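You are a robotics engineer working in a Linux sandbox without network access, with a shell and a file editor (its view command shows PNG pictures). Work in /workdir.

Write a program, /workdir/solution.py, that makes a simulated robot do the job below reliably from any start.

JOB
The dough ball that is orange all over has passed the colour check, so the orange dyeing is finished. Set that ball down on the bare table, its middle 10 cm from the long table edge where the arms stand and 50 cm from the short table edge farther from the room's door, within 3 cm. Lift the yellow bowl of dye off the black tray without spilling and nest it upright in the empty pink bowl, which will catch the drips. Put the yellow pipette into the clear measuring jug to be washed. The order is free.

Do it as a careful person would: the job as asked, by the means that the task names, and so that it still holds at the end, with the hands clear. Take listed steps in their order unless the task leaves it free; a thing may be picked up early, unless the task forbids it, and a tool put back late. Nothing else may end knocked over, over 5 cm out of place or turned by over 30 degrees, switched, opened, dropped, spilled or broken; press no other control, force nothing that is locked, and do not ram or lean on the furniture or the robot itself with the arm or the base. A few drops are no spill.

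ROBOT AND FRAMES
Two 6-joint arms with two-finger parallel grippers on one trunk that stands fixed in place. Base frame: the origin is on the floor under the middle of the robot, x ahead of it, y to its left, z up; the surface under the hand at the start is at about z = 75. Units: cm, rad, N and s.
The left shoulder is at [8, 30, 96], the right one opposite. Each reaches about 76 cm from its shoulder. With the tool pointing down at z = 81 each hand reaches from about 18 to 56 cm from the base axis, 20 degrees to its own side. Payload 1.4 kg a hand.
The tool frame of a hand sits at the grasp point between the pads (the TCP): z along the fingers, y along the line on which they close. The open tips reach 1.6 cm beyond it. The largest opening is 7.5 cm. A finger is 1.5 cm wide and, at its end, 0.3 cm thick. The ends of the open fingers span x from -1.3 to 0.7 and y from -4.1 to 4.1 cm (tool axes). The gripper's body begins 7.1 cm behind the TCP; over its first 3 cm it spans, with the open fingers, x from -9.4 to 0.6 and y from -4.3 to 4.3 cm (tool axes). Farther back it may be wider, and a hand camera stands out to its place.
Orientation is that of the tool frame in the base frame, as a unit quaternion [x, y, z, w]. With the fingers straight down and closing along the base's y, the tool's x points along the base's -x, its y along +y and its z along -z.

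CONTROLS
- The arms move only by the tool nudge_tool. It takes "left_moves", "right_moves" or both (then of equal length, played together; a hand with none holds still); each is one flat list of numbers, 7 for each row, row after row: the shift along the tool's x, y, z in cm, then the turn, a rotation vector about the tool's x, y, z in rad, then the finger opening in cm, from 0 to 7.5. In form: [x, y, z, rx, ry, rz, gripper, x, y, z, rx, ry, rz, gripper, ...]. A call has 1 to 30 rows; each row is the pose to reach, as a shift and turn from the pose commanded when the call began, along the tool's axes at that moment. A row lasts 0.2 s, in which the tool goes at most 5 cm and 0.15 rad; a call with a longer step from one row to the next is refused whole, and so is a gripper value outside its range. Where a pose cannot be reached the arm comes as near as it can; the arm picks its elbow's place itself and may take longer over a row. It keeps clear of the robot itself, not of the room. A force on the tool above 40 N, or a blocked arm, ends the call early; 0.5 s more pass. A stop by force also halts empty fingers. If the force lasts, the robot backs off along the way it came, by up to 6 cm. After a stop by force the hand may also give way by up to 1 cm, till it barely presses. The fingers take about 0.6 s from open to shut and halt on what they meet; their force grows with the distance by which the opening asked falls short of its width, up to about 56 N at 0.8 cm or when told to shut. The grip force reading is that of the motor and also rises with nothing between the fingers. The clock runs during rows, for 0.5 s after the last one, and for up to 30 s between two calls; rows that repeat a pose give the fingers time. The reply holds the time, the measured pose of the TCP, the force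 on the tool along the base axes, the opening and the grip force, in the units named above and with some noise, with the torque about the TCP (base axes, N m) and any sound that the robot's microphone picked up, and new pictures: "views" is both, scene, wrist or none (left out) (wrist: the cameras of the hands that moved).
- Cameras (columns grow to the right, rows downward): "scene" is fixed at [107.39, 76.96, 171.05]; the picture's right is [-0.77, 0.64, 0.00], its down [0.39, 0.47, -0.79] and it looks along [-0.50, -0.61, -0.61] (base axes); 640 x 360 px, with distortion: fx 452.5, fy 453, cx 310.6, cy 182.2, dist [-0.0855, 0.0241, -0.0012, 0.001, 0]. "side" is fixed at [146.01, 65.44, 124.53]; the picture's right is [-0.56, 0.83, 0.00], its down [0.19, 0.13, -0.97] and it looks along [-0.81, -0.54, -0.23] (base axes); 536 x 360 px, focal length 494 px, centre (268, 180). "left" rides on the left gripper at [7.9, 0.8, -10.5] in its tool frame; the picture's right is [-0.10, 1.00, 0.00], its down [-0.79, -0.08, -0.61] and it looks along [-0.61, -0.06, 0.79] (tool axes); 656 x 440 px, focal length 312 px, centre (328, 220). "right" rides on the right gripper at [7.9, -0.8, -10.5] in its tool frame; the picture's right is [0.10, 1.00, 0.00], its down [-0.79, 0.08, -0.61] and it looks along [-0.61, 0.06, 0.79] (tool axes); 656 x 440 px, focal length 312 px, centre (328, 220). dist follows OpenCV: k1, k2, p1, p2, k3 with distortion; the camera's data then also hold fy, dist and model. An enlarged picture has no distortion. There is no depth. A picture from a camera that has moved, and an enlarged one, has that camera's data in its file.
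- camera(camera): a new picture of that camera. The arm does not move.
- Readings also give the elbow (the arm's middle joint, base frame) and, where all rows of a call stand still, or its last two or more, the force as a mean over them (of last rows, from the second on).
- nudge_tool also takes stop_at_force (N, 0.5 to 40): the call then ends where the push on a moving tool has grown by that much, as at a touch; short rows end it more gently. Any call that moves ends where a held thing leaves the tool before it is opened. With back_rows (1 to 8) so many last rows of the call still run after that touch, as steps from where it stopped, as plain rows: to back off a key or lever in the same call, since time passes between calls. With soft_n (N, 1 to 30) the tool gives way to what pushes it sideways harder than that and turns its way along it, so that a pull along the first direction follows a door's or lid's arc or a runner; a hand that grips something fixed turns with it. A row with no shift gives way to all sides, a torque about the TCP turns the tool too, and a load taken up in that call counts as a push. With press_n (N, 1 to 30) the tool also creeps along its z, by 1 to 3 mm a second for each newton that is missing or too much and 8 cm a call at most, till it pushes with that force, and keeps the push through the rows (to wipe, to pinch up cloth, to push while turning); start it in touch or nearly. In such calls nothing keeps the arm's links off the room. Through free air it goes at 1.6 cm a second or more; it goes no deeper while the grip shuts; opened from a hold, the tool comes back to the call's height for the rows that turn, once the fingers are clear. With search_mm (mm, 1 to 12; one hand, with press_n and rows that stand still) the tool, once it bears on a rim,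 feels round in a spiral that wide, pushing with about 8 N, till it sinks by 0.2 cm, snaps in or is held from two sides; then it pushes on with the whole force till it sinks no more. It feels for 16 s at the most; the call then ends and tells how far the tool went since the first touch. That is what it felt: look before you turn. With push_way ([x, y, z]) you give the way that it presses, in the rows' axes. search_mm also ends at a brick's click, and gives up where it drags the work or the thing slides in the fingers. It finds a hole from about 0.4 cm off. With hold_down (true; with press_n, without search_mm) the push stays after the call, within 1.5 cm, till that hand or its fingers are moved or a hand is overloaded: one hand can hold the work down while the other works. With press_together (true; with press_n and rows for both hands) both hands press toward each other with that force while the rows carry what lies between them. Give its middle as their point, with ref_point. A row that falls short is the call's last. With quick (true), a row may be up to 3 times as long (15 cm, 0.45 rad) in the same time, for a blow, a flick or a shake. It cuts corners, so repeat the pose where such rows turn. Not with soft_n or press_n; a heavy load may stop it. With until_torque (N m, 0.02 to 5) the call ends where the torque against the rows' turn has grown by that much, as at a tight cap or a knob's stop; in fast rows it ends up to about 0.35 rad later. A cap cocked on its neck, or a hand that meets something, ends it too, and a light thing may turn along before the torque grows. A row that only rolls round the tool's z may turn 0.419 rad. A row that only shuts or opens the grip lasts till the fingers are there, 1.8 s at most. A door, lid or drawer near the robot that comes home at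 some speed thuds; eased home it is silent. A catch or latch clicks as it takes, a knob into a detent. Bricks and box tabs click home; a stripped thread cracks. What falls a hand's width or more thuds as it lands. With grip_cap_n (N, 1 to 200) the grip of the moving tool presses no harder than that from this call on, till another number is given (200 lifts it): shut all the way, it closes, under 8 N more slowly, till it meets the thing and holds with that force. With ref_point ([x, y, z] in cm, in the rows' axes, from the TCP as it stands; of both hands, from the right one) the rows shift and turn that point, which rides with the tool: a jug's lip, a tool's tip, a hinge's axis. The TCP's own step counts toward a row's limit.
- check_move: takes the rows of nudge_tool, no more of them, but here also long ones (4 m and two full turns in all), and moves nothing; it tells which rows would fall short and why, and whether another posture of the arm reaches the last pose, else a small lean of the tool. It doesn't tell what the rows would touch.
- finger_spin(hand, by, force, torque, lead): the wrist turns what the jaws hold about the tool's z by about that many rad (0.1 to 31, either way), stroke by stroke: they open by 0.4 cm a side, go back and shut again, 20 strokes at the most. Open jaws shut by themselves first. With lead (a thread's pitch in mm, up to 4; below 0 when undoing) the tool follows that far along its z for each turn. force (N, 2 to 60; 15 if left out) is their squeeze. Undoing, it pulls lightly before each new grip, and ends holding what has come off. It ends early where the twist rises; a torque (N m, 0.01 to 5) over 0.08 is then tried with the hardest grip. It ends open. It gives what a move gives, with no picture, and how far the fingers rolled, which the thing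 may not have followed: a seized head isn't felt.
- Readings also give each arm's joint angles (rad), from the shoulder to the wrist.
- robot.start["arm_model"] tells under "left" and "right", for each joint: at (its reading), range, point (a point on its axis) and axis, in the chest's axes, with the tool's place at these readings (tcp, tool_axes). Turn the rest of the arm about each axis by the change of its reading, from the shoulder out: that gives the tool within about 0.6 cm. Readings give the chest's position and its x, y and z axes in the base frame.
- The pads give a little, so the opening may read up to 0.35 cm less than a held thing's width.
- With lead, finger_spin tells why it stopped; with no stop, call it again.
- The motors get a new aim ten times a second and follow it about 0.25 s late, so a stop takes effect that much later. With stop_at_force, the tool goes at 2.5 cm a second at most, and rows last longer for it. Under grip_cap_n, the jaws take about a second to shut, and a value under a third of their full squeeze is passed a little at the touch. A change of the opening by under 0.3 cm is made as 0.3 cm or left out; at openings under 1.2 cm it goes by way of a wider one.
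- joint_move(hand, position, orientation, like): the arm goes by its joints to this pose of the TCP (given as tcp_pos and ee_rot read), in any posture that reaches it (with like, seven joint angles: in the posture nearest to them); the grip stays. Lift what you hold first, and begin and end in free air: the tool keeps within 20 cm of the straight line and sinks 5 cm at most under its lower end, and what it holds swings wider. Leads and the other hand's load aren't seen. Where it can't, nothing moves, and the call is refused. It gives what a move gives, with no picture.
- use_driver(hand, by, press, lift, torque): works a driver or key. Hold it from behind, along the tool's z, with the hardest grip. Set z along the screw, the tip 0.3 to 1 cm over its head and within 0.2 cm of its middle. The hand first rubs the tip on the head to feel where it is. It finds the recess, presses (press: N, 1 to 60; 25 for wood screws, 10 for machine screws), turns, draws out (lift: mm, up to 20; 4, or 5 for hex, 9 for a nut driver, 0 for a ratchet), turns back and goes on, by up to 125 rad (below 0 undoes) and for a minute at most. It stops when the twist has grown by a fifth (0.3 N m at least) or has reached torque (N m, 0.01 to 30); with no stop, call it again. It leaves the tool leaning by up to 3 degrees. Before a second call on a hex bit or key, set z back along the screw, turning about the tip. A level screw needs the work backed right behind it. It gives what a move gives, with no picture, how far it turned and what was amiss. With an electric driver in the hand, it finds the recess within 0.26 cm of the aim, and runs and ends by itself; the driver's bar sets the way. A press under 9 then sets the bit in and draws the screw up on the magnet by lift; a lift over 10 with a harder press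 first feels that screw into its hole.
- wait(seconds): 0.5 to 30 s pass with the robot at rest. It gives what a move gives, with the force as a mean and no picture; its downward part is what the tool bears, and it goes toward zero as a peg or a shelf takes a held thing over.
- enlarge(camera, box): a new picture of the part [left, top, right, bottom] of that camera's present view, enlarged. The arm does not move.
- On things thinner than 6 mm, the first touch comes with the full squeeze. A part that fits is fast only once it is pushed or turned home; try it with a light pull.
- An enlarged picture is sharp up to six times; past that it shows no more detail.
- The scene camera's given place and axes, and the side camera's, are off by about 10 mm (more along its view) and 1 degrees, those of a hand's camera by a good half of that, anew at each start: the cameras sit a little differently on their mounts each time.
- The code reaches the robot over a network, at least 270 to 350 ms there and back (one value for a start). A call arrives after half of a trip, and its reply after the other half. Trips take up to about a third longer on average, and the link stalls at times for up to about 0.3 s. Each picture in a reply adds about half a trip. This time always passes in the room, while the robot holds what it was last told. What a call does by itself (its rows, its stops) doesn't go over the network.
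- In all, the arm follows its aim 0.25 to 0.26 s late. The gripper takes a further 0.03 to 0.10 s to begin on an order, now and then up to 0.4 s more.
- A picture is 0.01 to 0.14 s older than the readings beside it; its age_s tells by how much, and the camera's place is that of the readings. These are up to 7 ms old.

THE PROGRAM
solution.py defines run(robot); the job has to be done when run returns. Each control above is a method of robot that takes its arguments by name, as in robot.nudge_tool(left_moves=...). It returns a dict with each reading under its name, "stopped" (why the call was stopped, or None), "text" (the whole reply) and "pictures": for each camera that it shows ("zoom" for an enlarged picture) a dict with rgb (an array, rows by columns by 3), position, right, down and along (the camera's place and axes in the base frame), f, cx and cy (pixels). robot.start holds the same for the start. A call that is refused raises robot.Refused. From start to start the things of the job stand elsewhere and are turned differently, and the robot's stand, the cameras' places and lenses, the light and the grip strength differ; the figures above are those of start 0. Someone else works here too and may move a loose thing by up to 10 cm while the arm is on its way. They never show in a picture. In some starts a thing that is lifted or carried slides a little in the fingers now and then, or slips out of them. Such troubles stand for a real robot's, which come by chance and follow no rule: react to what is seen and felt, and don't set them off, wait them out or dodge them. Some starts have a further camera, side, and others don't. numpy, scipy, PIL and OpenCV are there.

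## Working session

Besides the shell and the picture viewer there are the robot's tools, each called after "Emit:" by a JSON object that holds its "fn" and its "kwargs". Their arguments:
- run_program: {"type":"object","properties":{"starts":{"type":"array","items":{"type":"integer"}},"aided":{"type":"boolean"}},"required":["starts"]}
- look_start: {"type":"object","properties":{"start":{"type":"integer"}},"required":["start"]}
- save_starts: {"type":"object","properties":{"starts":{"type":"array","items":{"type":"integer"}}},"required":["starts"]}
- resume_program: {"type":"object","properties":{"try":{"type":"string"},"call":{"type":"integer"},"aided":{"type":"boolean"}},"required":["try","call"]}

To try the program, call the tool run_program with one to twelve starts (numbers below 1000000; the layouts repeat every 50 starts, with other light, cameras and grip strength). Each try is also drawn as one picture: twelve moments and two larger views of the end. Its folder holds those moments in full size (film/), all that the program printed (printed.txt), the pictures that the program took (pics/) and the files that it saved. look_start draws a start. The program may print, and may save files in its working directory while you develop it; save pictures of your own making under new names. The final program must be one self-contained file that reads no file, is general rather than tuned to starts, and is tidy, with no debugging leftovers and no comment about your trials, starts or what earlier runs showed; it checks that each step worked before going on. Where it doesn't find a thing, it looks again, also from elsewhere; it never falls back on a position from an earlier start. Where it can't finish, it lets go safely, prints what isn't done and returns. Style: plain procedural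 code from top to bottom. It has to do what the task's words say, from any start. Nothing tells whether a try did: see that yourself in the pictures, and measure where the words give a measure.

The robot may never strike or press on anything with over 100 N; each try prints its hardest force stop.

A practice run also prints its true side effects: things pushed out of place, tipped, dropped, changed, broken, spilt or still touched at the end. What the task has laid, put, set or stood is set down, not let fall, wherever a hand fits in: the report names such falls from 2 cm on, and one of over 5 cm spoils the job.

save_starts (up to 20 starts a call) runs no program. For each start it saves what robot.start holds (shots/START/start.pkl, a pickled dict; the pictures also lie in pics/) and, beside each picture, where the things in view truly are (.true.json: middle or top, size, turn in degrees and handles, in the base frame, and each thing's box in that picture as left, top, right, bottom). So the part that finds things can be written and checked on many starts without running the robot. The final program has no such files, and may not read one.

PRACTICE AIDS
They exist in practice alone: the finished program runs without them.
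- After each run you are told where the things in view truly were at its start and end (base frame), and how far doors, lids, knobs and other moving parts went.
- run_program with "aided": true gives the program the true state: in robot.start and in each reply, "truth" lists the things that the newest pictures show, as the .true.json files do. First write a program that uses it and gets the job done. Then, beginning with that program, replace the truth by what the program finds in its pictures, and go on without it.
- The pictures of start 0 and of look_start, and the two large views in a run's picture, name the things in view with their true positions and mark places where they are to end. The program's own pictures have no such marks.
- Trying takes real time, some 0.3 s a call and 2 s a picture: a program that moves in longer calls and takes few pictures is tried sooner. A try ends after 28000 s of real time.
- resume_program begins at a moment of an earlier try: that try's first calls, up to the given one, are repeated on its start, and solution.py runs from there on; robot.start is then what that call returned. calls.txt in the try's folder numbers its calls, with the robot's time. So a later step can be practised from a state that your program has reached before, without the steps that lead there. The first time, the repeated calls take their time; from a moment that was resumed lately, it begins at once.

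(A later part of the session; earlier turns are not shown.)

```bash
cd /workdir && cat src/50_job.py src/90_dev.py; cat tools/build.sh
```

```text
# ---------------------------------------------------------------- taking and setting down

GRIP_FORCE = {"ball": 4.5, "pipette": 10.0, "yellow": 200.0}
GRIP_WIDTH = {"ball": (4.0, 6.0), "pipette": (0.25, 1.6), "yellow": (0.15, 1.0)}
RELEASE_OPENING = {"ball": WIDE, "pipette": 2.4, "yellow": BOWL_OPENING}
EASING_SHUT = (2.6, 2.2, 1.8, 1.4, 1.0)
LIGHT_GRIP = 4.0
MOST_DIP, MOST_LEAN, RISE_PER_DIP, PIVOT_HEIGHT = 15, 5.5, 0.09, 3.8


def close_in(w, name, plan):
    """Come down on a thing, looking twice more; the grasp as last seen, or None if things have been moved."""
    arm, tcp, frame = plan.arm, plan.tcp, plan.frame
    make_way(w, arm)
    for step, distance in enumerate([FAR_LOOK, NEAR_LOOK[name], FAR_LOOK]):
        arm.opening = plan.opening if step else WIDE
        travel(arm, tcp + distance * way_back(frame), frame, obstacles(w), 6.0 if step else 14.0)
        shows, thing = see(w, arm, name), w.things[name]
        turned = wrapped(thing.heading - plan.thing.heading)
        tcp, frame = thing.middle + turn(UP, turned) @ (plan.tcp - plan.thing.middle), turn(UP, turned) @ plan.frame
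        if (not shows and distance == FAR_LOOK or apart(thing.middle, plan.thing.middle) > 2.5 or abs(turned) > 12
                or room(arm, tcp[None], frame[None], plan.opening, obstacles(w, name, "pink"))[0] < 0.1):
            break
        if shows and step:
            return tcp, frame
    arm.failed.append((plan.tcp, plan.frame))
    rise(arm, 5.0)
    return None


def shut_on(arm, name, force):
    """Shut the fingers on a thing, on the full bowl in small steps, and tell whether they have it."""
    for opening in EASING_SHUT if name == "yellow" else ():
        set_fingers(arm, opening, 1, grip_cap_n=LIGHT_GRIP)
    set_fingers(arm, 0.0, 8, grip_cap_n=force)
    return GRIP_WIDTH[name][0] < finger_gap(arm) < GRIP_WIDTH[name][1]


def grip(w, name, arm, tcp, frame):
    """Take hold of a thing at this grasp, or else back off; tell which."""
    if not shut_on(arm, name, GRIP_FORCE[name]):
        arm.failed.append((tcp, frame))
        back_off(arm, name)
        return False
    arm.held = in_hand(name, w.things.pop(name), tcp, frame, gap=finger_gap(arm), taken_at=tool_pose(arm))
    return True


def in_hand(name, thing, tcp, frame, **more):
    """A held thing, in tool axes."""
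    return SimpleNamespace(name=name, middle=(thing.middle - tcp) @ frame, axis=level(thing.heading) @ frame,
                           up=thing.up @ frame, outline=(outline_of(name, thing) - tcp) @ frame, **more)


def back_off(arm, name):
    """Open the fingers and draw them clear of a thing."""
    set_fingers(arm, RELEASE_OPENING[name], 5)
    tcp, frame = tool_pose(arm)
    move(arm, tcp + 3.0 * way_back(frame), frame, 3.0)
    rise(arm, 5.0)


def note_let_go(w, arm):
    """The hand no longer holds its thing, which should now lie right below it."""
    (tcp, frame), held, arm.held = tool_pose(arm), arm.held, None
    w.things[held.name] = new_thing(at_height(tcp + frame @ held.middle, RESTING_HEIGHT[held.name]),
                                    bearing(frame @ held.axis))


def set_down(w, arm, tcp, frame, speed=7.0):
    """Carry the held thing to where it touches down with the tool at this pose, and let go of it."""
    name = arm.held.name
    travel(arm, tcp + 3.0 * UP, frame, obstacles(w), speed)
    settle(arm, tcp + 1.2 * UP, frame, 4.0)
    move(arm, tcp - 0.4 * UP, frame, 2.0, touching=True)
    relax(arm)
    note_let_go(w, arm)
    back_off(arm, name)


def free_hands(w):
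    """Put back whatever is still held, and lift the hands clear."""
    for arm in w.arms:
        if arm.held and not holds(arm):
            w.bowl_dropped |= arm.held.name == "yellow"
            note_let_go(w, arm)
        if arm.held:
            make_way(w, arm)
            set_down(w, arm, *arm.held.taken_at, 5.0)
        elif tool_pose(arm)[0][2] < TABLE_Z + 18:
            arm.sag = np.zeros(6)
            set_fingers(arm, min(finger_gap(arm) + 2.0, WIDE))
            rise(arm, HOVER)


# ---------------------------------------------------------------- the pipette

def take_pipette(w, plan):
    grasp = close_in(w, "pipette", plan)
    if grasp is None:
        return False
    arm, (tcp, frame) = plan.arm, grasp
    settle(arm, tcp + 1.2 * UP, frame)
    move(arm, tcp - 0.6 * UP, frame, 2.0, touching=True)
    relax(arm)
    if not grip(w, "pipette", arm, tcp, frame):
        return False
    rise(arm, 4.0)
    return True


def stand_in_jug(w, arm):
    """Lower the held pipette into the jug, once a second look has shown that the jug is still there."""
    end, jug = arm.held.middle + PIPETTE_LENGTH / 2 * arm.held.axis, None
    for _ in range(3):
        make_way(w, arm)
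        face(w, arm, w.things["jug"].middle, NEAR)
        if not see(w, arm, "jug") and not watch(w, arm, "jug"):
            break
        seen_twice = jug and apart(w.things["jug"].middle, jug.middle) < 1.0
        jug, way = w.things["jug"], plan_insertion(w, arm, end, arm.held.axis)
        if way is None:
            break
        travel(arm, *way.above, obstacles(w), 10.0)
        settle(arm, *way.above)
        if not seen_twice and watch(w, arm, "jug") and apart(w.things["jug"].middle, jug.middle) > 1.5:
            continue
        w.things["jug"] = jug
        move(arm, *way.inside, 5.0, touching=True)
        arm.held = None
        set_fingers(arm, RELEASE_OPENING["pipette"], 5)
        move(arm, *way.above, 6.0)
        return
    free_hands(w)
    look_for(w, "jug")


def handle_pipette(w):
    """Stand the pipette in the jug, or first lay it where the arm nearer to the jug can take it the right way."""
    if not ("jug" in w.things or look_for(w, "jug")) or not look_for(w, "pipette"):
        return w.things.pop("pipette", None) is not None
    washer = by_nearness(w, w.things["jug"].middle)[0]
    plan = plan_washing(w, washer)
    if plan:
        if take_pipette(w, plan):
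            stand_in_jug(w, washer)
        return True
    plan = plan_relaying(w, washer)
    if plan and take_pipette(w, plan):
        frame = turn(UP, plan.turn) @ plan.frame
        set_down(w, plan.arm, plan.place - frame @ plan.arm.held.middle, frame, 9.0)
    return plan is not None


def pipette_done(w):
    """Whether the pipette shows in the jug from two sides, or from one and nowhere else."""
    if "pipette" in w.things or "jug" not in w.things:
        return False
    sides = []
    for arm in by_nearness(w, w.things["jug"].middle)[::-1]:
        make_way(w, arm)
        face(w, arm, w.things["jug"].middle, NEAR)
        view = look(arm)
        see(w, arm, "jug", view)
        sides.append(in_jug(view, w.things["jug"]))
    return all(sides) or any(sides) and not look_for(w, "pipette")


# ---------------------------------------------------------------- the ball

def handle_ball(w):
    """Set the ball down at its place, or first where the other arm can reach it."""
    plan = "ball" in w.things and plan_ball(w)
    grasp = plan and close_in(w, "ball", plan)
    if grasp:
        arm, frame = plan.arm, turn(UP, plan.turn) @ plan.frame
        settle(arm, *grasp, 4.0)
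        w.ball_set_down = False
        if grip(w, "ball", arm, *tool_pose(arm)):
            rise(arm, 3.0, 4.0)
            set_down(w, arm, plan.place - frame @ arm.held.middle, frame)
            w.ball_set_down = True
    return bool(plan)


def ball_done(w):
    return look_for(w, "ball") and w.ball_set_down and apart(w.things["ball"].middle, w.target) < 1.3


# ---------------------------------------------------------------- the bowl

def lift_bowl(arm):
    """Take up the full bowl's weight, which bends the arm down and in, and lift it straight up."""
    tcp, frame = tool_pose(arm)
    outward = level(heading_to(arm.hand, tcp))
    arm.sag += np.concatenate([0.7 * outward + 1.2 * UP, np.radians(2.2) * np.cross(outward, UP)])
    move(arm, tcp + 3.0 * UP, frame, 3.0)


def look_past_bowl(w, arm):
    """See how the held bowl hangs, and tell whether the pink bowl shows."""
    view, held = look(arm), arm.held
    bowl = track(view, "yellow", view.hidden, view.tcp + view.frame @ held.middle, (0.6, 0.8, 6.0))
    if bowl and bowl.cover > 0.4:
        arm.held = in_hand("yellow", bowl, view.tcp, view.frame, gap=held.gap, taken_at=held.taken_at)
    return see(w, arm, "pink", view)


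def over_pink(w, arm, frame, height):
    """The pose at which the held bowl's foot is this high over the middle of the pink bowl."""
    return at_height(w.things["pink"].middle, height) - frame @ arm.held.middle, frame


def let_bowl_in(w, arm, upright):
    """Dip the bowl's far side till it rests in the pink one with the fingers clear of that, and let go."""
    for dip in range(MOST_DIP + 1):
        tcp, frame = over_pink(w, arm, dipped(upright, dip), NESTED_RISE + RISE_PER_DIP * dip)
        tcp -= PIVOT_HEIGHT * (frame @ arm.held.up) * FLAT
        if (tcp + hand_outline(arm.hand, arm.held.gap)[:6] @ frame.T)[:, 2].min() > TABLE_Z + BOWL_HEIGHT + 0.3:
            break
    move(arm, tcp, frame, 2.0, touching=True)
    unloading = -0.6 * arm.sag
    move(arm, tcp - 0.3 * UP + unloading[:3], Rotation.from_rotvec(unloading[3:]).as_matrix() @ frame, 1.5, touching=True)
    arm.held, arm.sag = None, np.zeros(6)
    w.things["yellow"] = new_thing(at_height(w.things["pink"].middle, NESTED_RISE))
    set_fingers(arm, 0.0, 4, grip_cap_n=LIGHT_GRIP)
    back_off(arm, "yellow")


def nest_bowl(w, arm):
    """Line the held bowl up over the pink one by sight, and lower it in."""
    for _ in range(5):
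        frame = plan_nesting(w, arm)
        if frame is None:
            break
        travel(arm, *over_pink(w, arm, frame, BOWL_HEIGHT + 2.3), obstacles(w), 6.0)
        settle(arm, *over_pink(w, arm, frame, BOWL_HEIGHT + 2.3), 3.0)
        if not look_past_bowl(w, arm) and not watch(w, arm, "pink"):
            break
        frame = levelled(arm)
        if apart(tool_pose(arm)[0], over_pink(w, arm, frame, 0.0)[0]) > 0.7 or angle_between(tool_pose(arm)[1], frame) > 4:
            continue
        entered = over_pink(w, arm, frame, BOWL_HEIGHT - 1.2)
        move(arm, *entered, 3.0, touching=True)
        if tool_pose(arm)[0][2] > entered[0][2] + 0.8:
            rise(arm, 3.0, 3.0)
            continue
        let_bowl_in(w, arm, frame)
        return
    free_hands(w)


def leans(bowl):
    return bowl.up[2] < np.cos(np.radians(MOST_LEAN))


def note_nested(w, bowl):
    w.things.update(yellow=bowl, pink=new_thing(at_height(bowl.middle + PIVOT_HEIGHT * bowl.up, 0.0)))


def bowl_in_pink(w):
    """Whether the yellow bowl stands or leans at the pink one's place, raised on it, with pink showing below."""
    yellow, pink = w.things.get("yellow"), w.things.get("pink")
    if not (yellow and pink) or apart(yellow.middle, pink.middle) > BOWL_RIM:
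        return False
    for arm in by_nearness(w, pink.middle):
        make_way(w, arm)
        face(w, arm, yellow.middle, NEAR)
        view = look(arm)
        bowl = track(view, "yellow", view.hidden, at_height(yellow.middle, NESTED_RISE), (2.0, 0.7, 10.0))
        if bowl and in_pink(view, bowl):
            note_nested(w, bowl)
            return True
    return False


def straighten_bowl(w):
    """Take the leaning bowl lightly by the high side of its rim, and bring that down till it is all but upright."""
    plan = best_of(plan_straightening(w, arm) for arm in w.arms)
    if plan is None:
        return False
    arm, i, leaning = plan.arm, plan.index, straightening_grasps(w, plan.arm)[0]
    make_way(w, arm)
    arm.opening = BOWL_OPENING
    travel(arm, leaning.tcp[i] + 4.0 * way_back(leaning.frame[i]), leaning.frame[i], obstacles(w), 8.0)
    view, before = look(arm), w.things["yellow"]
    bowl = track(view, "yellow", view.hidden, before.middle, (1.0, 0.5, 10.0))
    if bowl and leans(bowl) and apart(bowl.middle, before.middle) < 1.5:
        note_nested(w, bowl)
        leaning, upright = straightening_grasps(w, arm)
        settle(arm, leaning.tcp[i], leaning.frame[i], 3.0)
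        if shut_on(arm, "yellow", LIGHT_GRIP):
            move(arm, upright.tcp[i] + 0.3 * UP, upright.frame[i], 1.2, touching=True)
        back_off(arm, "yellow")
    return True


def handle_bowl(w):
    if bowl_in_pink(w):
        return not leans(w.things["yellow"]) or straighten_bowl(w)
    plan = look_for(w, "pink") and look_for(w, "yellow") and plan_bowl(w)
    grasp = plan and close_in(w, "yellow", plan)
    if grasp:
        arm, (tcp, frame) = plan.arm, grasp
        settle(arm, tcp, frame, 3.0)
        if grip(w, "yellow", arm, tcp, dipped(frame, np.degrees(np.arcsin(abs(frame[2, 1]))) - BOWL_SLOPE)):
            lift_bowl(arm)
            nest_bowl(w, arm)
    return bool(plan)


def bowl_done(w):
    return bowl_in_pink(w) and not leans(w.things["yellow"])


# ---------------------------------------------------------------- the job

STEPS = [("the pipette is not in the jug", handle_pipette, pipette_done),
         ("the orange ball is not at its place", handle_ball, ball_done),
         ("the yellow bowl is not nested in the pink one", handle_bowl, bowl_done)]
ATTEMPTS = 6


def guarded(w, action, after_stop):
    """What the action tells; if a move is cut short, get the hands free and tell after_stop."""
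    for retry in range(4):
        try:
            if not retry:
                return action(w)
            free_hands(w)
            break
        except (Stopped, w.robot.Refused) as reason:
            print("A move was cut short:", reason)
    return after_stop


def carry_out(w, handle, done):
    """Repeat a step until a look shows that it is done, or there is no way left to do it."""
    for _ in range(ATTEMPTS):
        if guarded(w, done, False):
            return True
        if not guarded(w, handle, True):
            break
    return guarded(w, done, False)


def park_both(w):
    for arm in w.arms:
        park(arm, obstacles(w))


def run(robot):
    w = SimpleNamespace(robot=robot, arms=[new_arm(robot, hand) for hand in SIDE], things={},
                        table=None, clutter=None, ball_set_down=False, bowl_dropped=False)
    if not any(guarded(w, survey, False) for _ in range(2)):
        print("Nothing is done: the table's edges were not found.")
        return
    for _, handle, done in STEPS:
        carry_out(w, handle, done)
    left_over = [words for words, handle, done in STEPS if not carry_out(w, handle, done)]
    guarded(w, park_both, None)
    print("Not done: " + "; ".join(left_over) + "." if left_over else "All three steps are done.")
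    if w.bowl_dropped:
        print("The yellow bowl slipped out of the fingers on the way, so dye may be spilled.")
# ---------------------------------------------------------------- development wrapper
import pickle, sys, time, traceback
SPY = None
class Spy:
    def __init__(s, robot):
        s.r = robot; s.start = robot.start; s.Refused = robot.Refused; s.n = 0; s.keep = []; s.log = open('log.txt', 'w'); s.t = {}; s.w = None
        pickle.dump(dict(robot.start), open('start.pkl', 'wb')); s.note(robot.start)
    def say(s, *a):
        s.log.write(' '.join(str(np.round(x, 2)) if isinstance(x, (np.ndarray, float)) else str(x) for x in a) + '\n'); s.log.flush()
    def note(s, r):
        for t in r.get('truth', []):
            n = t['name']; c = np.array(t['centre'], float)
            if n == 'plastic bowl': n = 'yellow' if t['size'][0] > 11.75 else 'pink'
            if n not in ('yellow', 'pink', 'all-orange dough ball', 'yellow pipette', 'measuring jug') or c[1] > 55: continue
            if n not in s.t or np.linalg.norm(s.t[n] - c) > 0.25: s.say('      TRUE', n, c, t.get('yaw'), t.get('tilt') or ''); s.t[n] = c
    def __getattr__(s, name):
        def call(**kw):
            chain = '>'.join(f.name for f in traceback.extract_stack()[:-1] if f.filename.endswith('solution.py') and f.name not in ('run', 'send', 'follow', 'g', 'guarded', 'carry_out', '<listcomp>', 'look', 'spied_follow'))
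            r = getattr(s.r, name)(**kw); s.n += 1
            hand = 'left' if 'left_moves' in kw or kw.get('camera') == 'left' else 'right'
            if name == 'nudge_tool':
                rows = np.reshape(kw[hand + '_moves'], (-1, 7)); P, R = read_pose(r, hand); q, D = joints_of(hand, P, R)
                extra = [l for l in r['text'].split('\n') if not l.startswith(('time', 'left_', 'right_', 'chest', 'left joints', 'right joints', 'stopped'))]
                s.say(s.n, r['time'], hand[0], chain, len(rows), P.round(1), 'D%.1f' % D, 't%.0f' % np.degrees(np.arccos(-R[2, 2])), 'r%.0f' % q[5], 'F', np.round(r[hand + '_force']).astype(int), 'gap', r[hand + '_finger_gap'], r[hand + '_grasp_force'], r['stopped'] or '', extra or '')
            else: s.say(s.n, r.get('time'), name, kw.get('camera'), chain)
            s.note(r)
            if r.get('pictures'):
                arm = [a for a in s.w.arms if a.hand == hand][0]
                s.keep.append(dict({k: v for k, v in r.items() if k != 'pictures'}, n=s.n, chain=chain, play=arm.play.copy(), things={k: (v.middle, v.heading) for k, v in s.w.things.items()}, held=arm.held and vars(arm.held).copy(), pictures={c: {k: v for k, v in p.items() if k != 'rgb'} for c, p in r['pictures'].items()}))
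            return r
        return call
_run, _follow = run, follow
def spied_follow(arm, poses, touching=False):
    _follow(arm, poses, touching); P, R = tool_pose(arm)
    if np.linalg.norm(P - poses[-1][0]) > 0.35 or touching: SPY.say('         miss', (P - poses[-1][0]).round(1), '%.1f' % angle_between(R, poses[-1][1]), 'sag', arm.sag[:3].round(1))
follow = spied_follow
_settle = settle
def settle(arm, tcp, frame, *a):
    _settle(arm, tcp, frame, *a); P, R = tool_pose(arm); SPY.say('         settled', (P - tcp).round(2), '%.1f' % angle_between(R, frame), 'at', P)
def _brief(p):
    if not isinstance(p, SimpleNamespace): return p if not isinstance(p, np.ndarray) else 'frame'
    return ' '.join('%s=%s' % (k, v.hand if k == 'arm' else np.round(v, 2)) for k, v in vars(p).items() if k in ('arm', 'tcp', 'score', 'place', 'turn', 'middle', 'cover', 'fill') or k == 'heading' and v)
def _spy_on(name):
    f = globals()[name]
    def g(*a, **k):
        if name == 'survey': SPY.w = a[0]
        w = SPY.w; t = time.process_time(); before = dict(w.things); p = f(*a, **k)
        if name == 'survey':
            SPY.say('   SURVEY %.0fs' % (time.process_time() - t), w.table and w.target, *[x.error.round(1) for x in w.arms])
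            pickle.dump(([(x.mount, x.error, x.balance, x.shift) for x in w.arms], w.table, w.clutter), open('survey.pkl', 'wb'))
        elif name == 'see': SPY.say('   SEE', a[2], p) if not p else None
        elif name == 'look_past_bowl': SPY.say('   HELD', a[1].held.middle, 'foot', tool_pose(a[1])[0] + tool_pose(a[1])[1] @ a[1].held.middle, 'tilt', np.degrees(tool_pose(a[1])[1] @ a[1].held.up)[:2])
        else: SPY.say('   ' + name.upper(), _brief(p))
        if name == 'note_nested': SPY.say('      lean', np.degrees(w.things['yellow'].up[:2]), 'centre', w.things['yellow'].middle + 2.75 * w.things['yellow'].up, 'pink', w.things['pink'].middle)
        if name in ('survey', 'see'):
            for n, v in w.things.items():
                if before.get(n) is not v: SPY.say('   SEEN' if name != 'see' or n == a[2] else '   MOVED', n, _brief(v))
        return p
    globals()[name] = g
for _n in ('plan_ball', 'plan_bowl', 'plan_washing', 'plan_relaying', 'plan_insertion', 'plan_nesting', 'survey', 'see', 'in_jug', 'look_past_bowl', 'pipette_done', 'ball_done', 'bowl_done', 'note_nested', 'plan_straightening'): _spy_on(_n)
STEPS = [(a, b, globals()[c.__name__]) for a, b, c in STEPS]
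def _checkpoint(name):
    f = globals()[name]
    def g(w, *a):
        keep = w.robot
        w.robot = None
        for arm in w.arms: arm.robot = None
        start = {k: v for k, v in keep.start.items() if k != 'pictures'}
        start['pictures'] = {c: {k: v for k, v in p.items() if k != 'rgb'} for c, p in keep.start['pictures'].items()}
        pickle.dump((w, a, start, SPY.n), open('cp_%s_%d.pkl' % (name, SPY.n), 'wb'))
        w.robot = keep
        for arm in w.arms: arm.robot = keep
        return f(w, *a)
    globals()[name] = g
for _n in ('let_bowl_in', 'nest_bowl', 'handle_bowl', 'handle_ball', 'handle_pipette'): _checkpoint(_n)
STEPS = [(a, globals()[b.__name__], c) for a, b, c in STEPS]
STATE = None
def run(robot):
    global SPY
    np.set_printoptions(suppress=True); SPY = Spy(robot)
    try:
        if not STATE: return _run(SPY)
        import base64, zlib
        now = robot.start.get('time') or robot.wait(seconds=0.5)['time'] - 0.8; key = min(STATE[1], key=lambda t: abs(t - now))
        w, a, SPY.start, SPY.n = pickle.loads(zlib.decompress(base64.b64decode(STATE[1][key]))); w.robot = SPY; SPY.w = w
        for arm in w.arms: arm.robot = SPY
        SPY.say('   PLAN_BOWL resumed')
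        guarded(w, lambda w: globals()[STATE[0]](w, *a), None)
        if STATE[2]:
            for words, handle, done in STEPS: print(words, not carry_out(w, handle, done))
    finally: pickle.dump(SPY.keep, open('log.pkl', 'wb'))
#!/bin/sh
cd /workdir/src
PARTS="00_head.py 10_kin.py 20_move.py 30a.py 30b.py 40_plan.py 45_look.py 50_job.py"
[ "$1" = dev ] && PARTS="$PARTS 90_dev.py"
python3 - $PARTS <<'PY'
import sys
open('/workdir/solution.py','w').write('\n\n\n'.join(open(f).read().strip('\n') for f in sys.argv[1:])+'\n')
PY
python3 -m py_compile ../solution.py && wc -l ../solution.py
```

```bash
cd /workdir && cat src/30a.py
```

```text
# ---------------------------------------------------------------- the hand cameras

FINGERTIPS = np.array([[0.6, -3.9, 1.55], [0.6, 3.9, 1.55]])
JOINT_ERRORS = np.array([0.8, 0.8, 0.8, 4.0, 4.0, 4.0])
JOINT_DRIFTS = np.array([0.1, 0.15, 0.15, 0.15, 0.15, 0.15])
SHIFT = 0.2
WOOD = np.array([1.58, 1.0, 0.65])


def view_of(arm, picture):
    """A picture of this hand's camera, with the arm's joints and the camera's place in tool axes."""
    start = arm.robot.start["pictures"][arm.hand]
    tcp, frame = read_pose(arm.robot.start, arm.hand)
    axes = Rotation.from_matrix(np.column_stack([start["right"], start["down"], start["along"]])).as_matrix()
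    view = SimpleNamespace(arm=arm, joints=read_joints(arm) + arm.play, gap=finger_gap(arm),
                           eye=(start["position"] - tcp) @ frame, eye_axes=frame.T @ axes,
                           f=picture["f"], centre=np.array([picture["cx"], picture["cy"]]) - 0.5,
                           rgb=cv2.GaussianBlur(picture["rgb"].astype(np.float32) / 255, (0, 0), 0.8))
    return developed(view)


def developed(view):
    """Apply the arm's calibration to a view: its pose, its colours and the part that the hand hides."""
    aimed(view)
    rgb = view.rgb * view.arm.balance.astype(np.float32)
    only_red_clipped = (view.rgb[..., 0] > 0.97) & (view.rgb[..., 1] < 0.95)
    overlit_wood = only_red_clipped & (abs(rgb[..., 2] - 0.7 * rgb[..., 1]) < 0.1 * rgb[..., 1])
    rgb[overlit_wood, 0] = np.maximum(rgb[overlit_wood, 0], 1.47 * rgb[overlit_wood, 1])
    view.hsv = cv2.cvtColor(rgb, cv2.COLOR_RGB2HSV)
    outline = project(view, view.tcp + hand_outline(view.arm.hand, view.gap)[:FINGER_POINTS + 22] @ view.frame.T)
    fingers = outline[:FINGER_POINTS].reshape(-1, 2, 3, 2)
    hand = np.any([filled(view, part) for part in (fingers[:, 0], fingers[:, 1], outline[FINGER_POINTS:])], axis=0)
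    view.hidden = grown(hand, 5) | grown(grown(hand, 16) & (view.hsv[..., 1] < 0.5) & (view.hsv[..., 2] < 0.3), 1)
    return view


def aimed(view, drift=0.0):
    view.tcp, view.frame = true_pose(view.arm, view.joints + drift)
    view.position = view.tcp + view.frame @ (view.eye + view.arm.mount)
    view.axes = view.frame @ view.eye_axes
    return view


def look(arm):
    return view_of(arm, arm.robot.camera(camera=arm.hand)["pictures"][arm.hand])


def project(view, points):
    local = (points - view.position) @ view.axes
    return view.centre + view.f * local[..., :2] / np.maximum(local[..., 2:], 1e-3)


def rays(view, pixels):
    flat = (pixels - view.centre) / view.f
    return unit(np.concatenate([flat, np.ones_like(flat[..., :1])], axis=-1) @ view.axes.T)


def on_plane(view, pixels, height):
    """Where the rays through these pixels come down to this height above the table."""
    along = rays(view, pixels)
    return view.position + along * (TABLE_Z + height - view.position[2]) / np.minimum(along[..., 2:], -1e-3)


def sample(view, image, points):
    """The image's values where these points show; NaN outside the picture."""
    pixels = project(view, points).astype(np.float32).reshape(-1, points.shape[-2], 2)
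    values = cv2.remap(image.astype(np.float32), pixels, None, cv2.INTER_LINEAR, borderValue=np.nan)
    return values.reshape(points.shape[:-1])


def plan_grid(step, height):
    """Points that cover the room before the robot, as a map with rows along x."""
    x, y = np.meshgrid(np.arange(28, 88, step), np.arange(-90, 62, step), indexing="ij")
    return np.stack([x, y, np.full(x.shape, TABLE_Z + height)], axis=-1)


def disc(radius):
    return cv2.getStructuringElement(cv2.MORPH_ELLIPSE, (2 * int(radius) + 1,) * 2)


def grown(mask, radius):
    return cv2.dilate(mask.astype(np.uint8), disc(radius)) > 0


def shrunk(mask, radius):
    return ~grown(~mask, radius)


def filled(view, pixels):
    """The mask of these pixels' convex hull."""
    hull = cv2.convexHull(np.round(np.clip(pixels, -5000, 5000)).reshape(-1, 2).astype(np.int32))
    return cv2.fillConvexPoly(np.zeros(view.rgb.shape[:2], np.uint8), hull, 1) > 0


def blobs(mask, least):
    """The mask's connected parts of at least this many pixels, the largest first."""
    _, labels, stats, _ = cv2.connectedComponentsWithStats(mask.astype(np.uint8))
    return [labels == i for i in np.argsort(-stats[:, cv2.CC_STAT_AREA]) if i and stats[i, cv2.CC_STAT_AREA] >= least]


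def coloured(view, hues, saturations, least_value):
    hue, saturation, value = np.moveaxis(view.hsv, -1, 0)
    return (((hue - hues[0]) % 360 < hues[1] - hues[0]) & (saturation > saturations[0])
            & (saturation <= saturations[1]) & (value > least_value))


def wooden(view):
    return coloured(view, (8, 34), (0.3, 0.82), 0.12)


def calibrate_colours(arm, views):
    """Balance the camera's colours so that the table's wood looks the same in every light."""
    wood = np.vstack([view.rgb[wooden(view) & (view.rgb[..., 0] < 0.95)] for view in views])
    if len(wood) > 10000:
        arm.balance = WOOD / np.median(wood / wood[:, 1:2], axis=0)


def calibrate_mount(arm, views):
    """Find where the camera really sits, from the open fingers: they alone are dark in every view."""
    value = np.max([view.hsv[..., 2] for view in views], axis=0)
    fingers = blobs(grown(shrunk(value < 0.5 * np.median(value[:220]), 1), 1), 5000)
    if not fingers:
        return
    rows, columns = np.nonzero(np.any(fingers, axis=0))
    view, tips = views[0], []
    for half in (columns < view.centre[0], columns > view.centre[0]):
        top = half & (rows <= rows[half].min() + 2)
        tips.append([columns[top].mean(), rows[top].mean()])

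    def miss(mount):
        local = (FINGERTIPS - view.eye - mount) @ view.eye_axes
        return (view.centre + view.f * local[:, :2] / local[:, 2:] - tips).ravel()

    fit = least_squares(miss, np.zeros(3))
    if np.abs(fit.fun).max() < 6 and np.linalg.norm(fit.x) < 3:
        arm.mount = fit.x


def table_marks(view):
    """The table's grain and scratches, seen as from above: their places, pixels and descriptors."""
    grid = plan_grid(0.1, 0.0)
    near = apart(grid, view.position) < 2.0 * (view.position[2] - TABLE_Z)
    wood = shrunk(grown(near & (sample(view, wooden(view), grid) > 0.5), 3), 5).astype(np.float32)
    grey = wood * np.log(np.nan_to_num(sample(view, view.rgb[..., 1], grid)) + 0.04)
    detail = wood * (grey - cv2.GaussianBlur(grey, (0, 0), 7) / (cv2.GaussianBlur(wood, (0, 0), 7) + 1e-4))
    detail = np.clip(128 + 35 * detail / np.sqrt(cv2.GaussianBlur(detail ** 2, (0, 0), 12) + 1e-4), 0, 255).astype(np.uint8)
    sift = cv2.SIFT_create(2500, contrastThreshold=0.03)
    upright = {mark.pt: cv2.KeyPoint(*mark.pt, max(mark.size, 5), 0)
               for mark in sift.detect(detail, shrunk(wood > 0, 4).astype(np.uint8))}
    marks, descriptors = sift.compute(detail, list(upright.values()))
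    places = grid[0, 0] + 0.1 * np.array([(mark.pt[1], mark.pt[0], 0) for mark in marks]).reshape(-1, 3)
    return SimpleNamespace(view=view, places=places, pixels=project(view, places), descriptors=descriptors)


def common_marks(a, b, reach):
    """The pixels at which two views show the same marks on the table, if these seem no farther apart than reach."""
    if min(len(a.places), len(b.places)) < 15:
        return None
    near = (cdist(a.places, b.places) < reach).astype(np.uint8)
    pairs = [(two[0].queryIdx, two[0].trainIdx) for two in cv2.BFMatcher().knnMatch(a.descriptors, b.descriptors, 2, near)
             if len(two) == 2 and two[0].distance < min(0.85 * two[1].distance, 330)]
    if len(pairs) < 15:
        return None
    i, j = np.transpose(pairs)
    agree = np.flatnonzero(cv2.findHomography(a.places[i, :2], b.places[j, :2], cv2.RANSAC, 0.15)[1])
    agree = agree[::len(agree) // 120 + 1]
    return (a.view, b.view, a.pixels[i[agree]], b.pixels[j[agree]]) if len(agree) >= 15 else None


def mark_misses(links):
    """By how many pixels the views disagree on their common marks, the large misses damped."""
    miss = np.concatenate([np.zeros(0)] + [(project(b, on_plane(a, in_a, 0.0)) - in_b).ravel()
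                                           for a, b, in_a, in_b in links])
    return miss / (1 + miss ** 2) ** 0.25


def calibrate_joints(arms, views, reach):
    """Find how far each joint lies from its reading, so that all views agree on the table's top."""
    marks = [table_marks(view) for view in views]
    links = list(filter(None, (common_marks(a, b, reach) for k, a in enumerate(marks) for b in marks[:k])))

    def misses(x):
        errors, drifts = x[:9 * len(arms)].reshape(-1, 9), x[9 * len(arms):].reshape(-1, 6)
        for arm, error in zip(arms, errors):
            start = read_pose(arm.robot.start, arm.hand)
            arm.error = error[:6] * JOINT_ERRORS
            arm.shift = start[0] - pose_of(arm.hand, joints_of(arm.hand, *start)[0] + arm.error)[0] + SHIFT * error[6:]
        for view, drift in zip(views, drifts):
            aimed(view, drift * JOINT_DRIFTS)
        return np.concatenate([x, mark_misses(links)])

    misses(least_squares(misses, np.zeros(9 * len(arms) + 6 * len(views)), max_nfev=25).x)
    return links


def mosaic(views, images, step, height):
    """The median of what the views show of each point of a map at this height; NaN where none does."""
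    grid = plan_grid(step, height)
    layers = np.sort([np.where(apart(grid, view.position) < 1.6 * (view.position[2] - TABLE_Z),
                               sample(view, np.where(view.hidden, np.nan, image), grid), np.nan)
                      for view, image in zip(views, images)], axis=0)
    return grid, np.take_along_axis(layers, np.isfinite(layers).sum(axis=0, keepdims=True) // 2 % len(views), axis=0)[0]


def find_table(views):
    """The table's corner at the robot's right, away from the door, and the directions of its edges."""
    grid, redness = mosaic(views, [view.rgb[..., 0] - view.rgb[..., 2] for view in views], 0.2, 0.0)
    step = np.nan_to_num(redness[4:] - redness[:-4]).clip(0, 0.3)
    x, y = grid[2:-2][step > 0.1][:, :2].T
    slopes, bins = np.arange(-0.2, 0.2, 0.002), np.arange(28, 70, 0.2) + 0.1
    votes = np.array([np.convolve(np.histogram(x - slope * y, bins, weights=step[step > 0.1])[0], [1, 2, 1], "same")
                      for slope in slopes])
    i, j = np.unravel_index(np.argmax(votes), votes.shape)
    along = unit(np.array([slopes[i], 1.0, 0.0]))
    inward, origin = np.cross(along, UP), np.array([bins[j] + 0.1, 0.0, TABLE_Z])

    way = np.arange(-90, 0, 0.1)
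    strip = origin + way[:, None, None] * along + np.arange(1.5, 12, 0.5)[:, None] * inward
    wood = np.nansum([sample(view, np.where(view.hidden, np.nan, wooden(view) - 0.5), strip) for view in views], axis=(0, 2))
    k = np.argmin(np.cumsum(wood.clip(-5, 5)))
    if votes[i, j] < 100 or k < 20 or wood[k - 20:k].mean() > -2 or wood[k:k + 20].mean() < 2:
        return None
    return SimpleNamespace(corner=origin + (way[k] + 0.05) * along, inward=inward, along=along)
```

```bash
cd /workdir && cat src/30b.py; cat tools/show.sh; ls
```

```text
# ---------------------------------------------------------------- finding things

DIRECTIONS = level(np.arange(0, 360, 2.0))[:, :2]


def new_thing(middle, heading=0.0, up=UP, **more):
    """A thing's place: the middle of the ball or the pipette, the foot's middle of a vessel."""
    return SimpleNamespace(middle=middle, heading=heading, up=up, **more)


def ring(middle, radius, height):
    return middle + radius * level(np.arange(0, 360, 35 / radius)) + height * UP


def outline_of(name, thing):
    """Points on a thing's surface."""
    if name == "ball":
        return np.vstack([ring(thing.middle, BALL_RADIUS * np.cos(a), 0.95 * BALL_RADIUS * np.sin(a))
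                          for a in np.linspace(-1.4, 1.4, 11)])
    if name == "pipette":
        return thing.middle + np.linspace(-0.5, 0.5, 25)[:, None] * PIPETTE_LENGTH * level(thing.heading)
    if name == "jug":
        wall = [ring(thing.middle, JUG_FOOT + s * (JUG_RIM - JUG_FOOT), s * JUG_HEIGHT) for s in np.linspace(0, 1, 16)]
        return np.vstack(wall + [ring(thing.middle, JUG_RIM + 1.2, JUG_HEIGHT - 0.3)])
    rim = BOWL_RIM if name == "yellow" else PINK_RIM
    return thing.middle + np.vstack([ring(0.0, share * rim, height) for height, share in BOWL_PROFILE]) @ righting(thing.up)


def colour_mask(view, name):
    """Where the view shows the colours of the ball or of a bowl, but not their dim reflections."""
    hue, saturation, value = np.moveaxis(view.hsv, -1, 0)
    chroma = saturation * value
    if name == "ball":
        return coloured(view, (20, 46), (0.55, 1.1), 0.0) & (chroma > 0.13) & ((hue - 22) / 10 + (saturation - 0.62) / 0.25 > 0.9)
    if name == "yellow":
        wall = coloured(view, (37, 65), (0.42, 1.1), 0.0) & (chroma > 0.13)
        wall &= chroma > 0.33 * np.percentile(np.append(chroma[wall], 0.0), 90)
        dye, overlit = coloured(view, (-5, 20), (0.8, 1.1), 0.25), coloured(view, (50, 68), (0.25, 1.1), 0.95)
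        return wall | dye | overlit
    return coloured(view, (-50, 7), (0.14, 0.7), 0.25)


def border_of(blob, hidden):
    """The blob's outer edge, where neither the picture's frame nor something nearer cuts it off."""
    edge = np.vstack(cv2.findContours(blob.astype(np.uint8), cv2.RETR_EXTERNAL, cv2.CHAIN_APPROX_NONE)[0])[:, 0]
    edge = edge[shrunk(np.pad(~hidden[1:-1, 1:-1], 1), 3)[edge[:, 1], edge[:, 0]]]
    return edge[::len(edge) // 150 + 1].astype(float)


def cleaned(mask, hidden):
    return shrunk(grown(grown(shrunk(mask, 1), 1), 2), 2) & ~hidden


def fit_round(view, name, mask, hidden, guess, spread):
    """Fit the ball's or a bowl's silhouette to the mask near a guess; spread is (sideways, up, tilt)."""
    pixels_per_cm = view.f / np.linalg.norm(guess - view.position)
    shape = outline_of(name, new_thing(np.zeros(3)))
    expected = filled(view, project(view, guess + shape))
    parts = [part for part in blobs(mask, 40) if np.sum(expected & part) > 0.3 * min(part.sum(), expected.sum())]
    parts = [part for part in parts if part.sum() > 0.1 * parts[0].sum()]
    border = border_of(np.any(parts, axis=0), hidden) if parts else []
    if len(border) < 25:
        return None
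    scale = np.array([spread[0], spread[0], spread[1], np.radians(spread[2]), np.radians(spread[2]), 0.0,
                      0.05 if name == "ball" else 0.01])

    def outline(x):
        return guess + (x * scale)[:3] + Rotation.from_rotvec((x * scale)[3:6]).apply(shape * (1 + (x * scale)[6]))

    def beyond(x):
        return border @ DIRECTIONS.T - (project(view, outline(x)) @ DIRECTIONS.T).max(axis=0)

    def misses(x, slack):
        miss = beyond(x).max(axis=1) / (slack * pixels_per_cm)
        return np.concatenate([x, np.where(miss > 0, 8, -5) * np.sqrt(np.log1p(miss ** 2) / len(miss))])

    x = np.zeros(7)
    for slack in (0.6, 0.25, 0.12):
        x = least_squares(misses, x + 0.01, args=(slack,), max_nfev=15).x
    close = np.abs(beyond(x).max(axis=1)) < max(2.0, 0.2 * pixels_per_cm)
    silhouette = filled(view, project(view, outline(x)))
    cover = len(set(beyond(x)[close].argmax(axis=1) // 10)) / 18
    fill = np.sum(mask & silhouette) / (np.sum(silhouette & ~hidden) + 1)
    if name == "ball" and np.mean(mask[grown(silhouette, 0.8 * pixels_per_cm) & ~silhouette]) > 0.3:
        return None
    return new_thing(guess + (x * scale)[:3], up=Rotation.from_rotvec((x * scale)[3:6]).apply(UP),
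                     cover=cover, fill=fill, score=cover * fill)


def find_round(view, name, hidden, height):
    """The ball or bowl, at about this height, whose silhouette its colours fill best."""
    mask, rise = cleaned(colour_mask(view, name), hidden), 0.0 if name == "ball" else BOWL_HEIGHT / 2
    guesses = [on_plane(view, np.mean(np.nonzero(blob), axis=1)[::-1], height + rise) - rise * UP
               for blob in blobs(mask, 150)[:4]]
    found = [fit_round(view, name, mask, hidden, guess, (8.0, 0.25, 0.5)) for guess in guesses
             if apart(guess, view.position) < 2.0 * (view.position[2] - TABLE_Z)]
    return best_of(thing for thing in found if thing and thing.cover > 0.4 and thing.fill > 0.55)


def best_of(candidates):
    return max(filter(None, candidates), key=lambda candidate: candidate.score, default=None)


def find_pipette(view, hidden, last=None):
    """The lying pipette: its outline is slid over each thin yellow streak, both ways round."""
    hue, saturation, value = np.moveaxis(view.hsv, -1, 0)
    yellow = np.clip((hue - 33) / 5, -1, 1)
    yellow[(hue > 66) | (saturation < 0.35) | (value < 0.15)] = -1
    yellow[hidden] = 0
    s, across = combinations(np.linspace(-0.49, 0.49, 50) * PIPETTE_LENGTH, np.arange(-1.2, 1.3, 0.15))
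    radius = np.interp(s, [-7.4, -3.0, 3.0, 3.9, 7.0, 7.4], [0.12, 0.32, 0.36, 0.62, 0.62, 0.3])
    body, beside = abs(across) <= radius, abs(across) > 1.1
    s, across, body = s[body | beside], across[body | beside], body[body | beside]

    def best_near(middle, heading, shifts, slides, turns):
        shift, slide, swing = combinations(shifts, slides, turns)
        ahead, aside = level(heading + swing), level(heading + swing + 90)
        middles = middle + shift[:, None] * ahead + slide[:, None] * aside
        points = middles[:, None] + s[:, None] * ahead[:, None] + across[:, None] * aside[:, None]
        seen = np.nan_to_num(sample(view, yellow, points + 0.025 * s[:, None] * UP))
        score = (seen[:, body].sum(axis=1) - 3 * seen[:, ~body].clip(0, 1).sum(axis=1)) / body.sum()
        if last:
            score -= 0.01 * apart(middles, last.middle).clip(0, 2) + 0.02 * (abs(wrapped(heading + swing - last.heading)) > 90)
        i = np.argmax(score)
        return new_thing(middles[i], wrapped(heading + swing[i]), score=score[i], shown=np.mean(seen[i, body] != 0))

    found = []
    for blob in blobs(grown(shrunk(yellow > 0, 1), 3), 200)[:6]:
        points = on_plane(view, np.argwhere(blob & (yellow > 0))[:, ::-1], RESTING_HEIGHT["pipette"])
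        middle = points.mean(axis=0)
        if apart(middle, view.position) > 2.0 * (view.position[2] - TABLE_Z):
            continue
        heading = bearing(np.linalg.svd(points - middle, full_matrices=False)[2][0])
        for way in (heading, heading + 180):
            fit = best_near(middle, way, np.arange(-7, 7.1, 0.5), [-0.2, 0, 0.2], [-3, 0, 3])
            found.append(best_near(fit.middle, fit.heading, np.arange(-1, 1.1, 0.2), np.arange(-0.3, 0.31, 0.06), np.arange(-3, 3.1, 0.6)))
    return best_of(fit for fit in found if fit.score > 0.25 and fit.score > 0.5 * fit.shown)


def jug_scores(view, middles):
    """How well the milky outline of a jug at each of these places stands out against the wood."""
    milky = coloured(view, (0, 361), (-1, 0.36), 0.25).astype(np.float32)
    wood = coloured(view, (8, 34), (0.46, 0.85), 0.12).astype(np.float32)
    flare, above = (JUG_RIM - JUG_FOOT) / JUG_HEIGHT, view.position[2] - TABLE_Z
    half = np.degrees(np.arccos(np.clip((JUG_FOOT + flare * above) / apart(middles, view.position), 0, 1)))
    round_foot = np.concatenate([-np.ones(12), np.linspace(-1, 1, 20), np.ones(12)])
    height = np.concatenate([np.linspace(10, 0.5, 12), np.zeros(20), np.linspace(0.5, 10, 12)])
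    outward = level(bearing(view.position - middles)[:, None] + half[:, None] * round_foot)
    wall = middles[:, None] + (JUG_FOOT + flare * height)[:, None] * outward + height[:, None] * UP

    def seen(image, margin):
        return np.nan_to_num(sample(view, cv2.GaussianBlur(image * ~view.hidden, (0, 0), 1.5), wall + margin * outward))

    score = seen(milky, -0.4) * seen(wood, 0.4) - 0.5 * seen(wood, -0.8) - seen(wood, -2.5)
    return score.mean(axis=1) * (half > 30)


def find_jug(views):
    middles = plan_grid(0.6, 0.0).reshape(-1, 3)
    middles = middles[np.min([apart(middles, view.position) for view in views], axis=0) < 58]
    for _ in range(2):
        scores = np.array([jug_scores(view, middles) for view in views])
        i = np.argmax(scores.sum(axis=0))
        jug = new_thing(middles[i], score=scores[:, i].max())
        middles = middles[i] + 0.1 * np.transpose(combinations(np.arange(-6, 7), np.arange(-6, 7), [0]))
    return jug if jug.score > 0.3 else None


def in_jug(view, jug):
    """Whether a long yellow streak shows inside the jug's silhouette."""
    inside = filled(view, project(view, np.vstack([ring(jug.middle, JUG_FOOT, 0), ring(jug.middle, JUG_RIM, JUG_HEIGHT)])))
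    streaks = blobs(grown(inside & ~view.hidden & shrunk(coloured(view, (30, 70), (0.2, 1.1), 0.15), 1), 4), 100)
    sides = [sorted(cv2.minAreaRect(np.argwhere(streak).astype(np.float32))[1]) for streak in streaks]
    cm = np.linalg.norm(view.position - jug.middle - JUG_HEIGHT / 2 * UP) / view.f
    return any(length * cm > 4.0 and length > 2.5 * width for width, length in sides)


def in_pink(view, bowl):
    """Whether a pink wall shows below this bowl's rim, in place of its own."""
    pink = new_thing(at_height(bowl.middle, 0.0))
    rims = np.vstack([ring(pink.middle, PINK_RIM, BOWL_HEIGHT), ring(bowl.middle, BOWL_RIM, BOWL_HEIGHT)])
    wall = filled(view, project(view, outline_of("pink", pink))) & ~filled(view, project(view, rims)) & ~view.hidden
    return wall.sum() > 200 and colour_mask(view, "pink")[wall].mean() > 0.3 + colour_mask(view, "yellow")[wall].mean()


def track(view, name, hidden, guess, spread):
    """The ball or bowl close to where it is expected, even if much of it is hidden; or None."""
    thing = fit_round(view, name, cleaned(colour_mask(view, name), hidden), hidden, guess, spread)
    return thing if thing and thing.cover > 0.2 and thing.fill > 0.25 else None


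def find(w, view, name):
    """A thing that stands or lies on the table or the tray, as this view shows it; or None."""
    hidden, last = view.hidden, w.things.get(name)
    if name == "jug":
        return find_jug([view])
    if name != "yellow" and "yellow" in w.things:
        hidden = hidden | grown(filled(view, project(view, outline_of("yellow", w.things["yellow"]))), 6)
    if name == "pipette":
        if "jug" in w.things:
            hidden = hidden | filled(view, project(view, outline_of("jug", w.things["jug"])))
        thing = find_pipette(view, hidden, last)
    else:
        thing = best_of([find_round(view, name, hidden, RESTING_HEIGHT[name]),
                         last and track(view, name, hidden, last.middle, (0.5, 0.2, 0.5))])
    return thing if thing and min(apart(thing.middle, arm_base(hand)) for hand in SIDE) < 80 and abs(thing.middle[1]) < 62 else None


def inside_edge(w, points):
    return dot(points - w.table.corner, w.table.inward)


def find_clutter(w, views):
    """Points on everything else: the tray's rim, what no view sees past, and crumbs on the table."""
    step, dark, foreign, shade = 0.4, [], [], []
    for view in views:
        wood, value = wooden(view), view.hsv[..., 2]
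        named = np.any([grown(filled(view, project(view, outline_of(name, thing))), 14 if name == "pipette" else 6)
                        for name, thing in w.things.items()], axis=0)
        black = value < 0.5 * np.percentile(value[wood], 70) if wood.any() else ~wood
        dark.append(black & (view.hsv[..., 1] < 0.55))
        foreign.append(np.where(named | view.hidden, np.nan, grown(shrunk(~wood & ~black, 3), 4)))
        shade.append(np.where(named, np.nan, value / (cv2.morphologyEx(value, cv2.MORPH_CLOSE, disc(9)) + 1e-3)))

    def on_table(points):
        return (inside_edge(w, points) > 1.5) & (dot(points - w.table.corner, w.table.along) > 1.5)

    grid, share = mosaic(views, dark, step, TRAY_HEIGHT - 1.0)
    tray = np.zeros(share.shape, np.uint8)
    for blob in blobs(grown(shrunk(on_table(grid) & (share > 0.5), 1), 1), 500)[:1]:
        cv2.fillConvexPoly(tray, cv2.convexHull(cv2.findNonZero(blob.astype(np.uint8))), 1)
    top = np.interp(step * cv2.distanceTransform(tray, cv2.DIST_L2, 5), [0, step, 1.2, 2.2, TRAY_BORDER],
                    [0, TRAY_HEIGHT - 0.7, TRAY_HEIGHT, TRAY_HEIGHT, 0])
    for height in (1.8, 2.6, 3.4, 4.2):
        seen = np.array([sample(view, mask, at_height(grid, height)) for view, mask in zip(views, foreign)])
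        solid = on_table(grid) & ~(seen < 0.5).any(axis=0) & ((seen > 0.5).sum(axis=0) > 1)
        top[solid] = np.maximum(top[solid], height)
    walls = [at_height(grid[(top > height) & ~shrunk(top > height, 1)], height) for height in (1.0, 2.0, 3.0, 4.0)]

    fine, light = mosaic(views, shade, step / 2, 0.3)
    bare = on_table(fine) & ~grown(cv2.resize(tray, light.shape[::-1]) > 0, 8)
    crumbs = at_height(fine[grown(bare & (light < 0.74), 1)], 0.6)
    return np.vstack([at_height(grid[top > 0], top[top > 0]), crumbs, *walls])
#!/bin/sh
awk -v a=$2 -v b=$3 '/^[0-9]/{n=$1} n>=a && n<=b' /workdir/runs/$1/log.txt | sed -E 's/_run>//; s/handle_bowl>//; s/straighten_bowl/ST/; s/set_fingers/sf/; s/release_bowl/rel/; s/<lambda>>//; s/<genexpr>>//' | grep -v -E "PLAN_STR.*None${4:-|sf 1 }" | cut -c1-${W:-160}
__pycache__
exps
old
out
pics
runs
shots
solution.py
src
start0
tools
```

```bash
cd /workdir && ls runs | tail -30; W=220 tools/show.sh 046_157 20 110
```

```text
043_start115
043_start116
043_start117
043_start119
043_start120
043_start123
043_start124
043_start126
043_start127
044_start100
045_start128
045_start130
045_start131
045_start136
045_start137
045_start139
045_start150
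045_start152
046_start153
046_start156
046_start157
046_start163
046_start164
046_start168
046_start171
046_start172
046_start175
046_start180
046_start184
046_start188awk: fatal: cannot open file `/workdir/runs/046_157/log.txt' for reading: No such file or directory
```

```bash
cd /workdir && W=220 tools/show.sh 046_156 118 160
```

```text
awk: fatal: cannot open file `/workdir/runs/046_156/log.txt' for reading: No such file or directory
```

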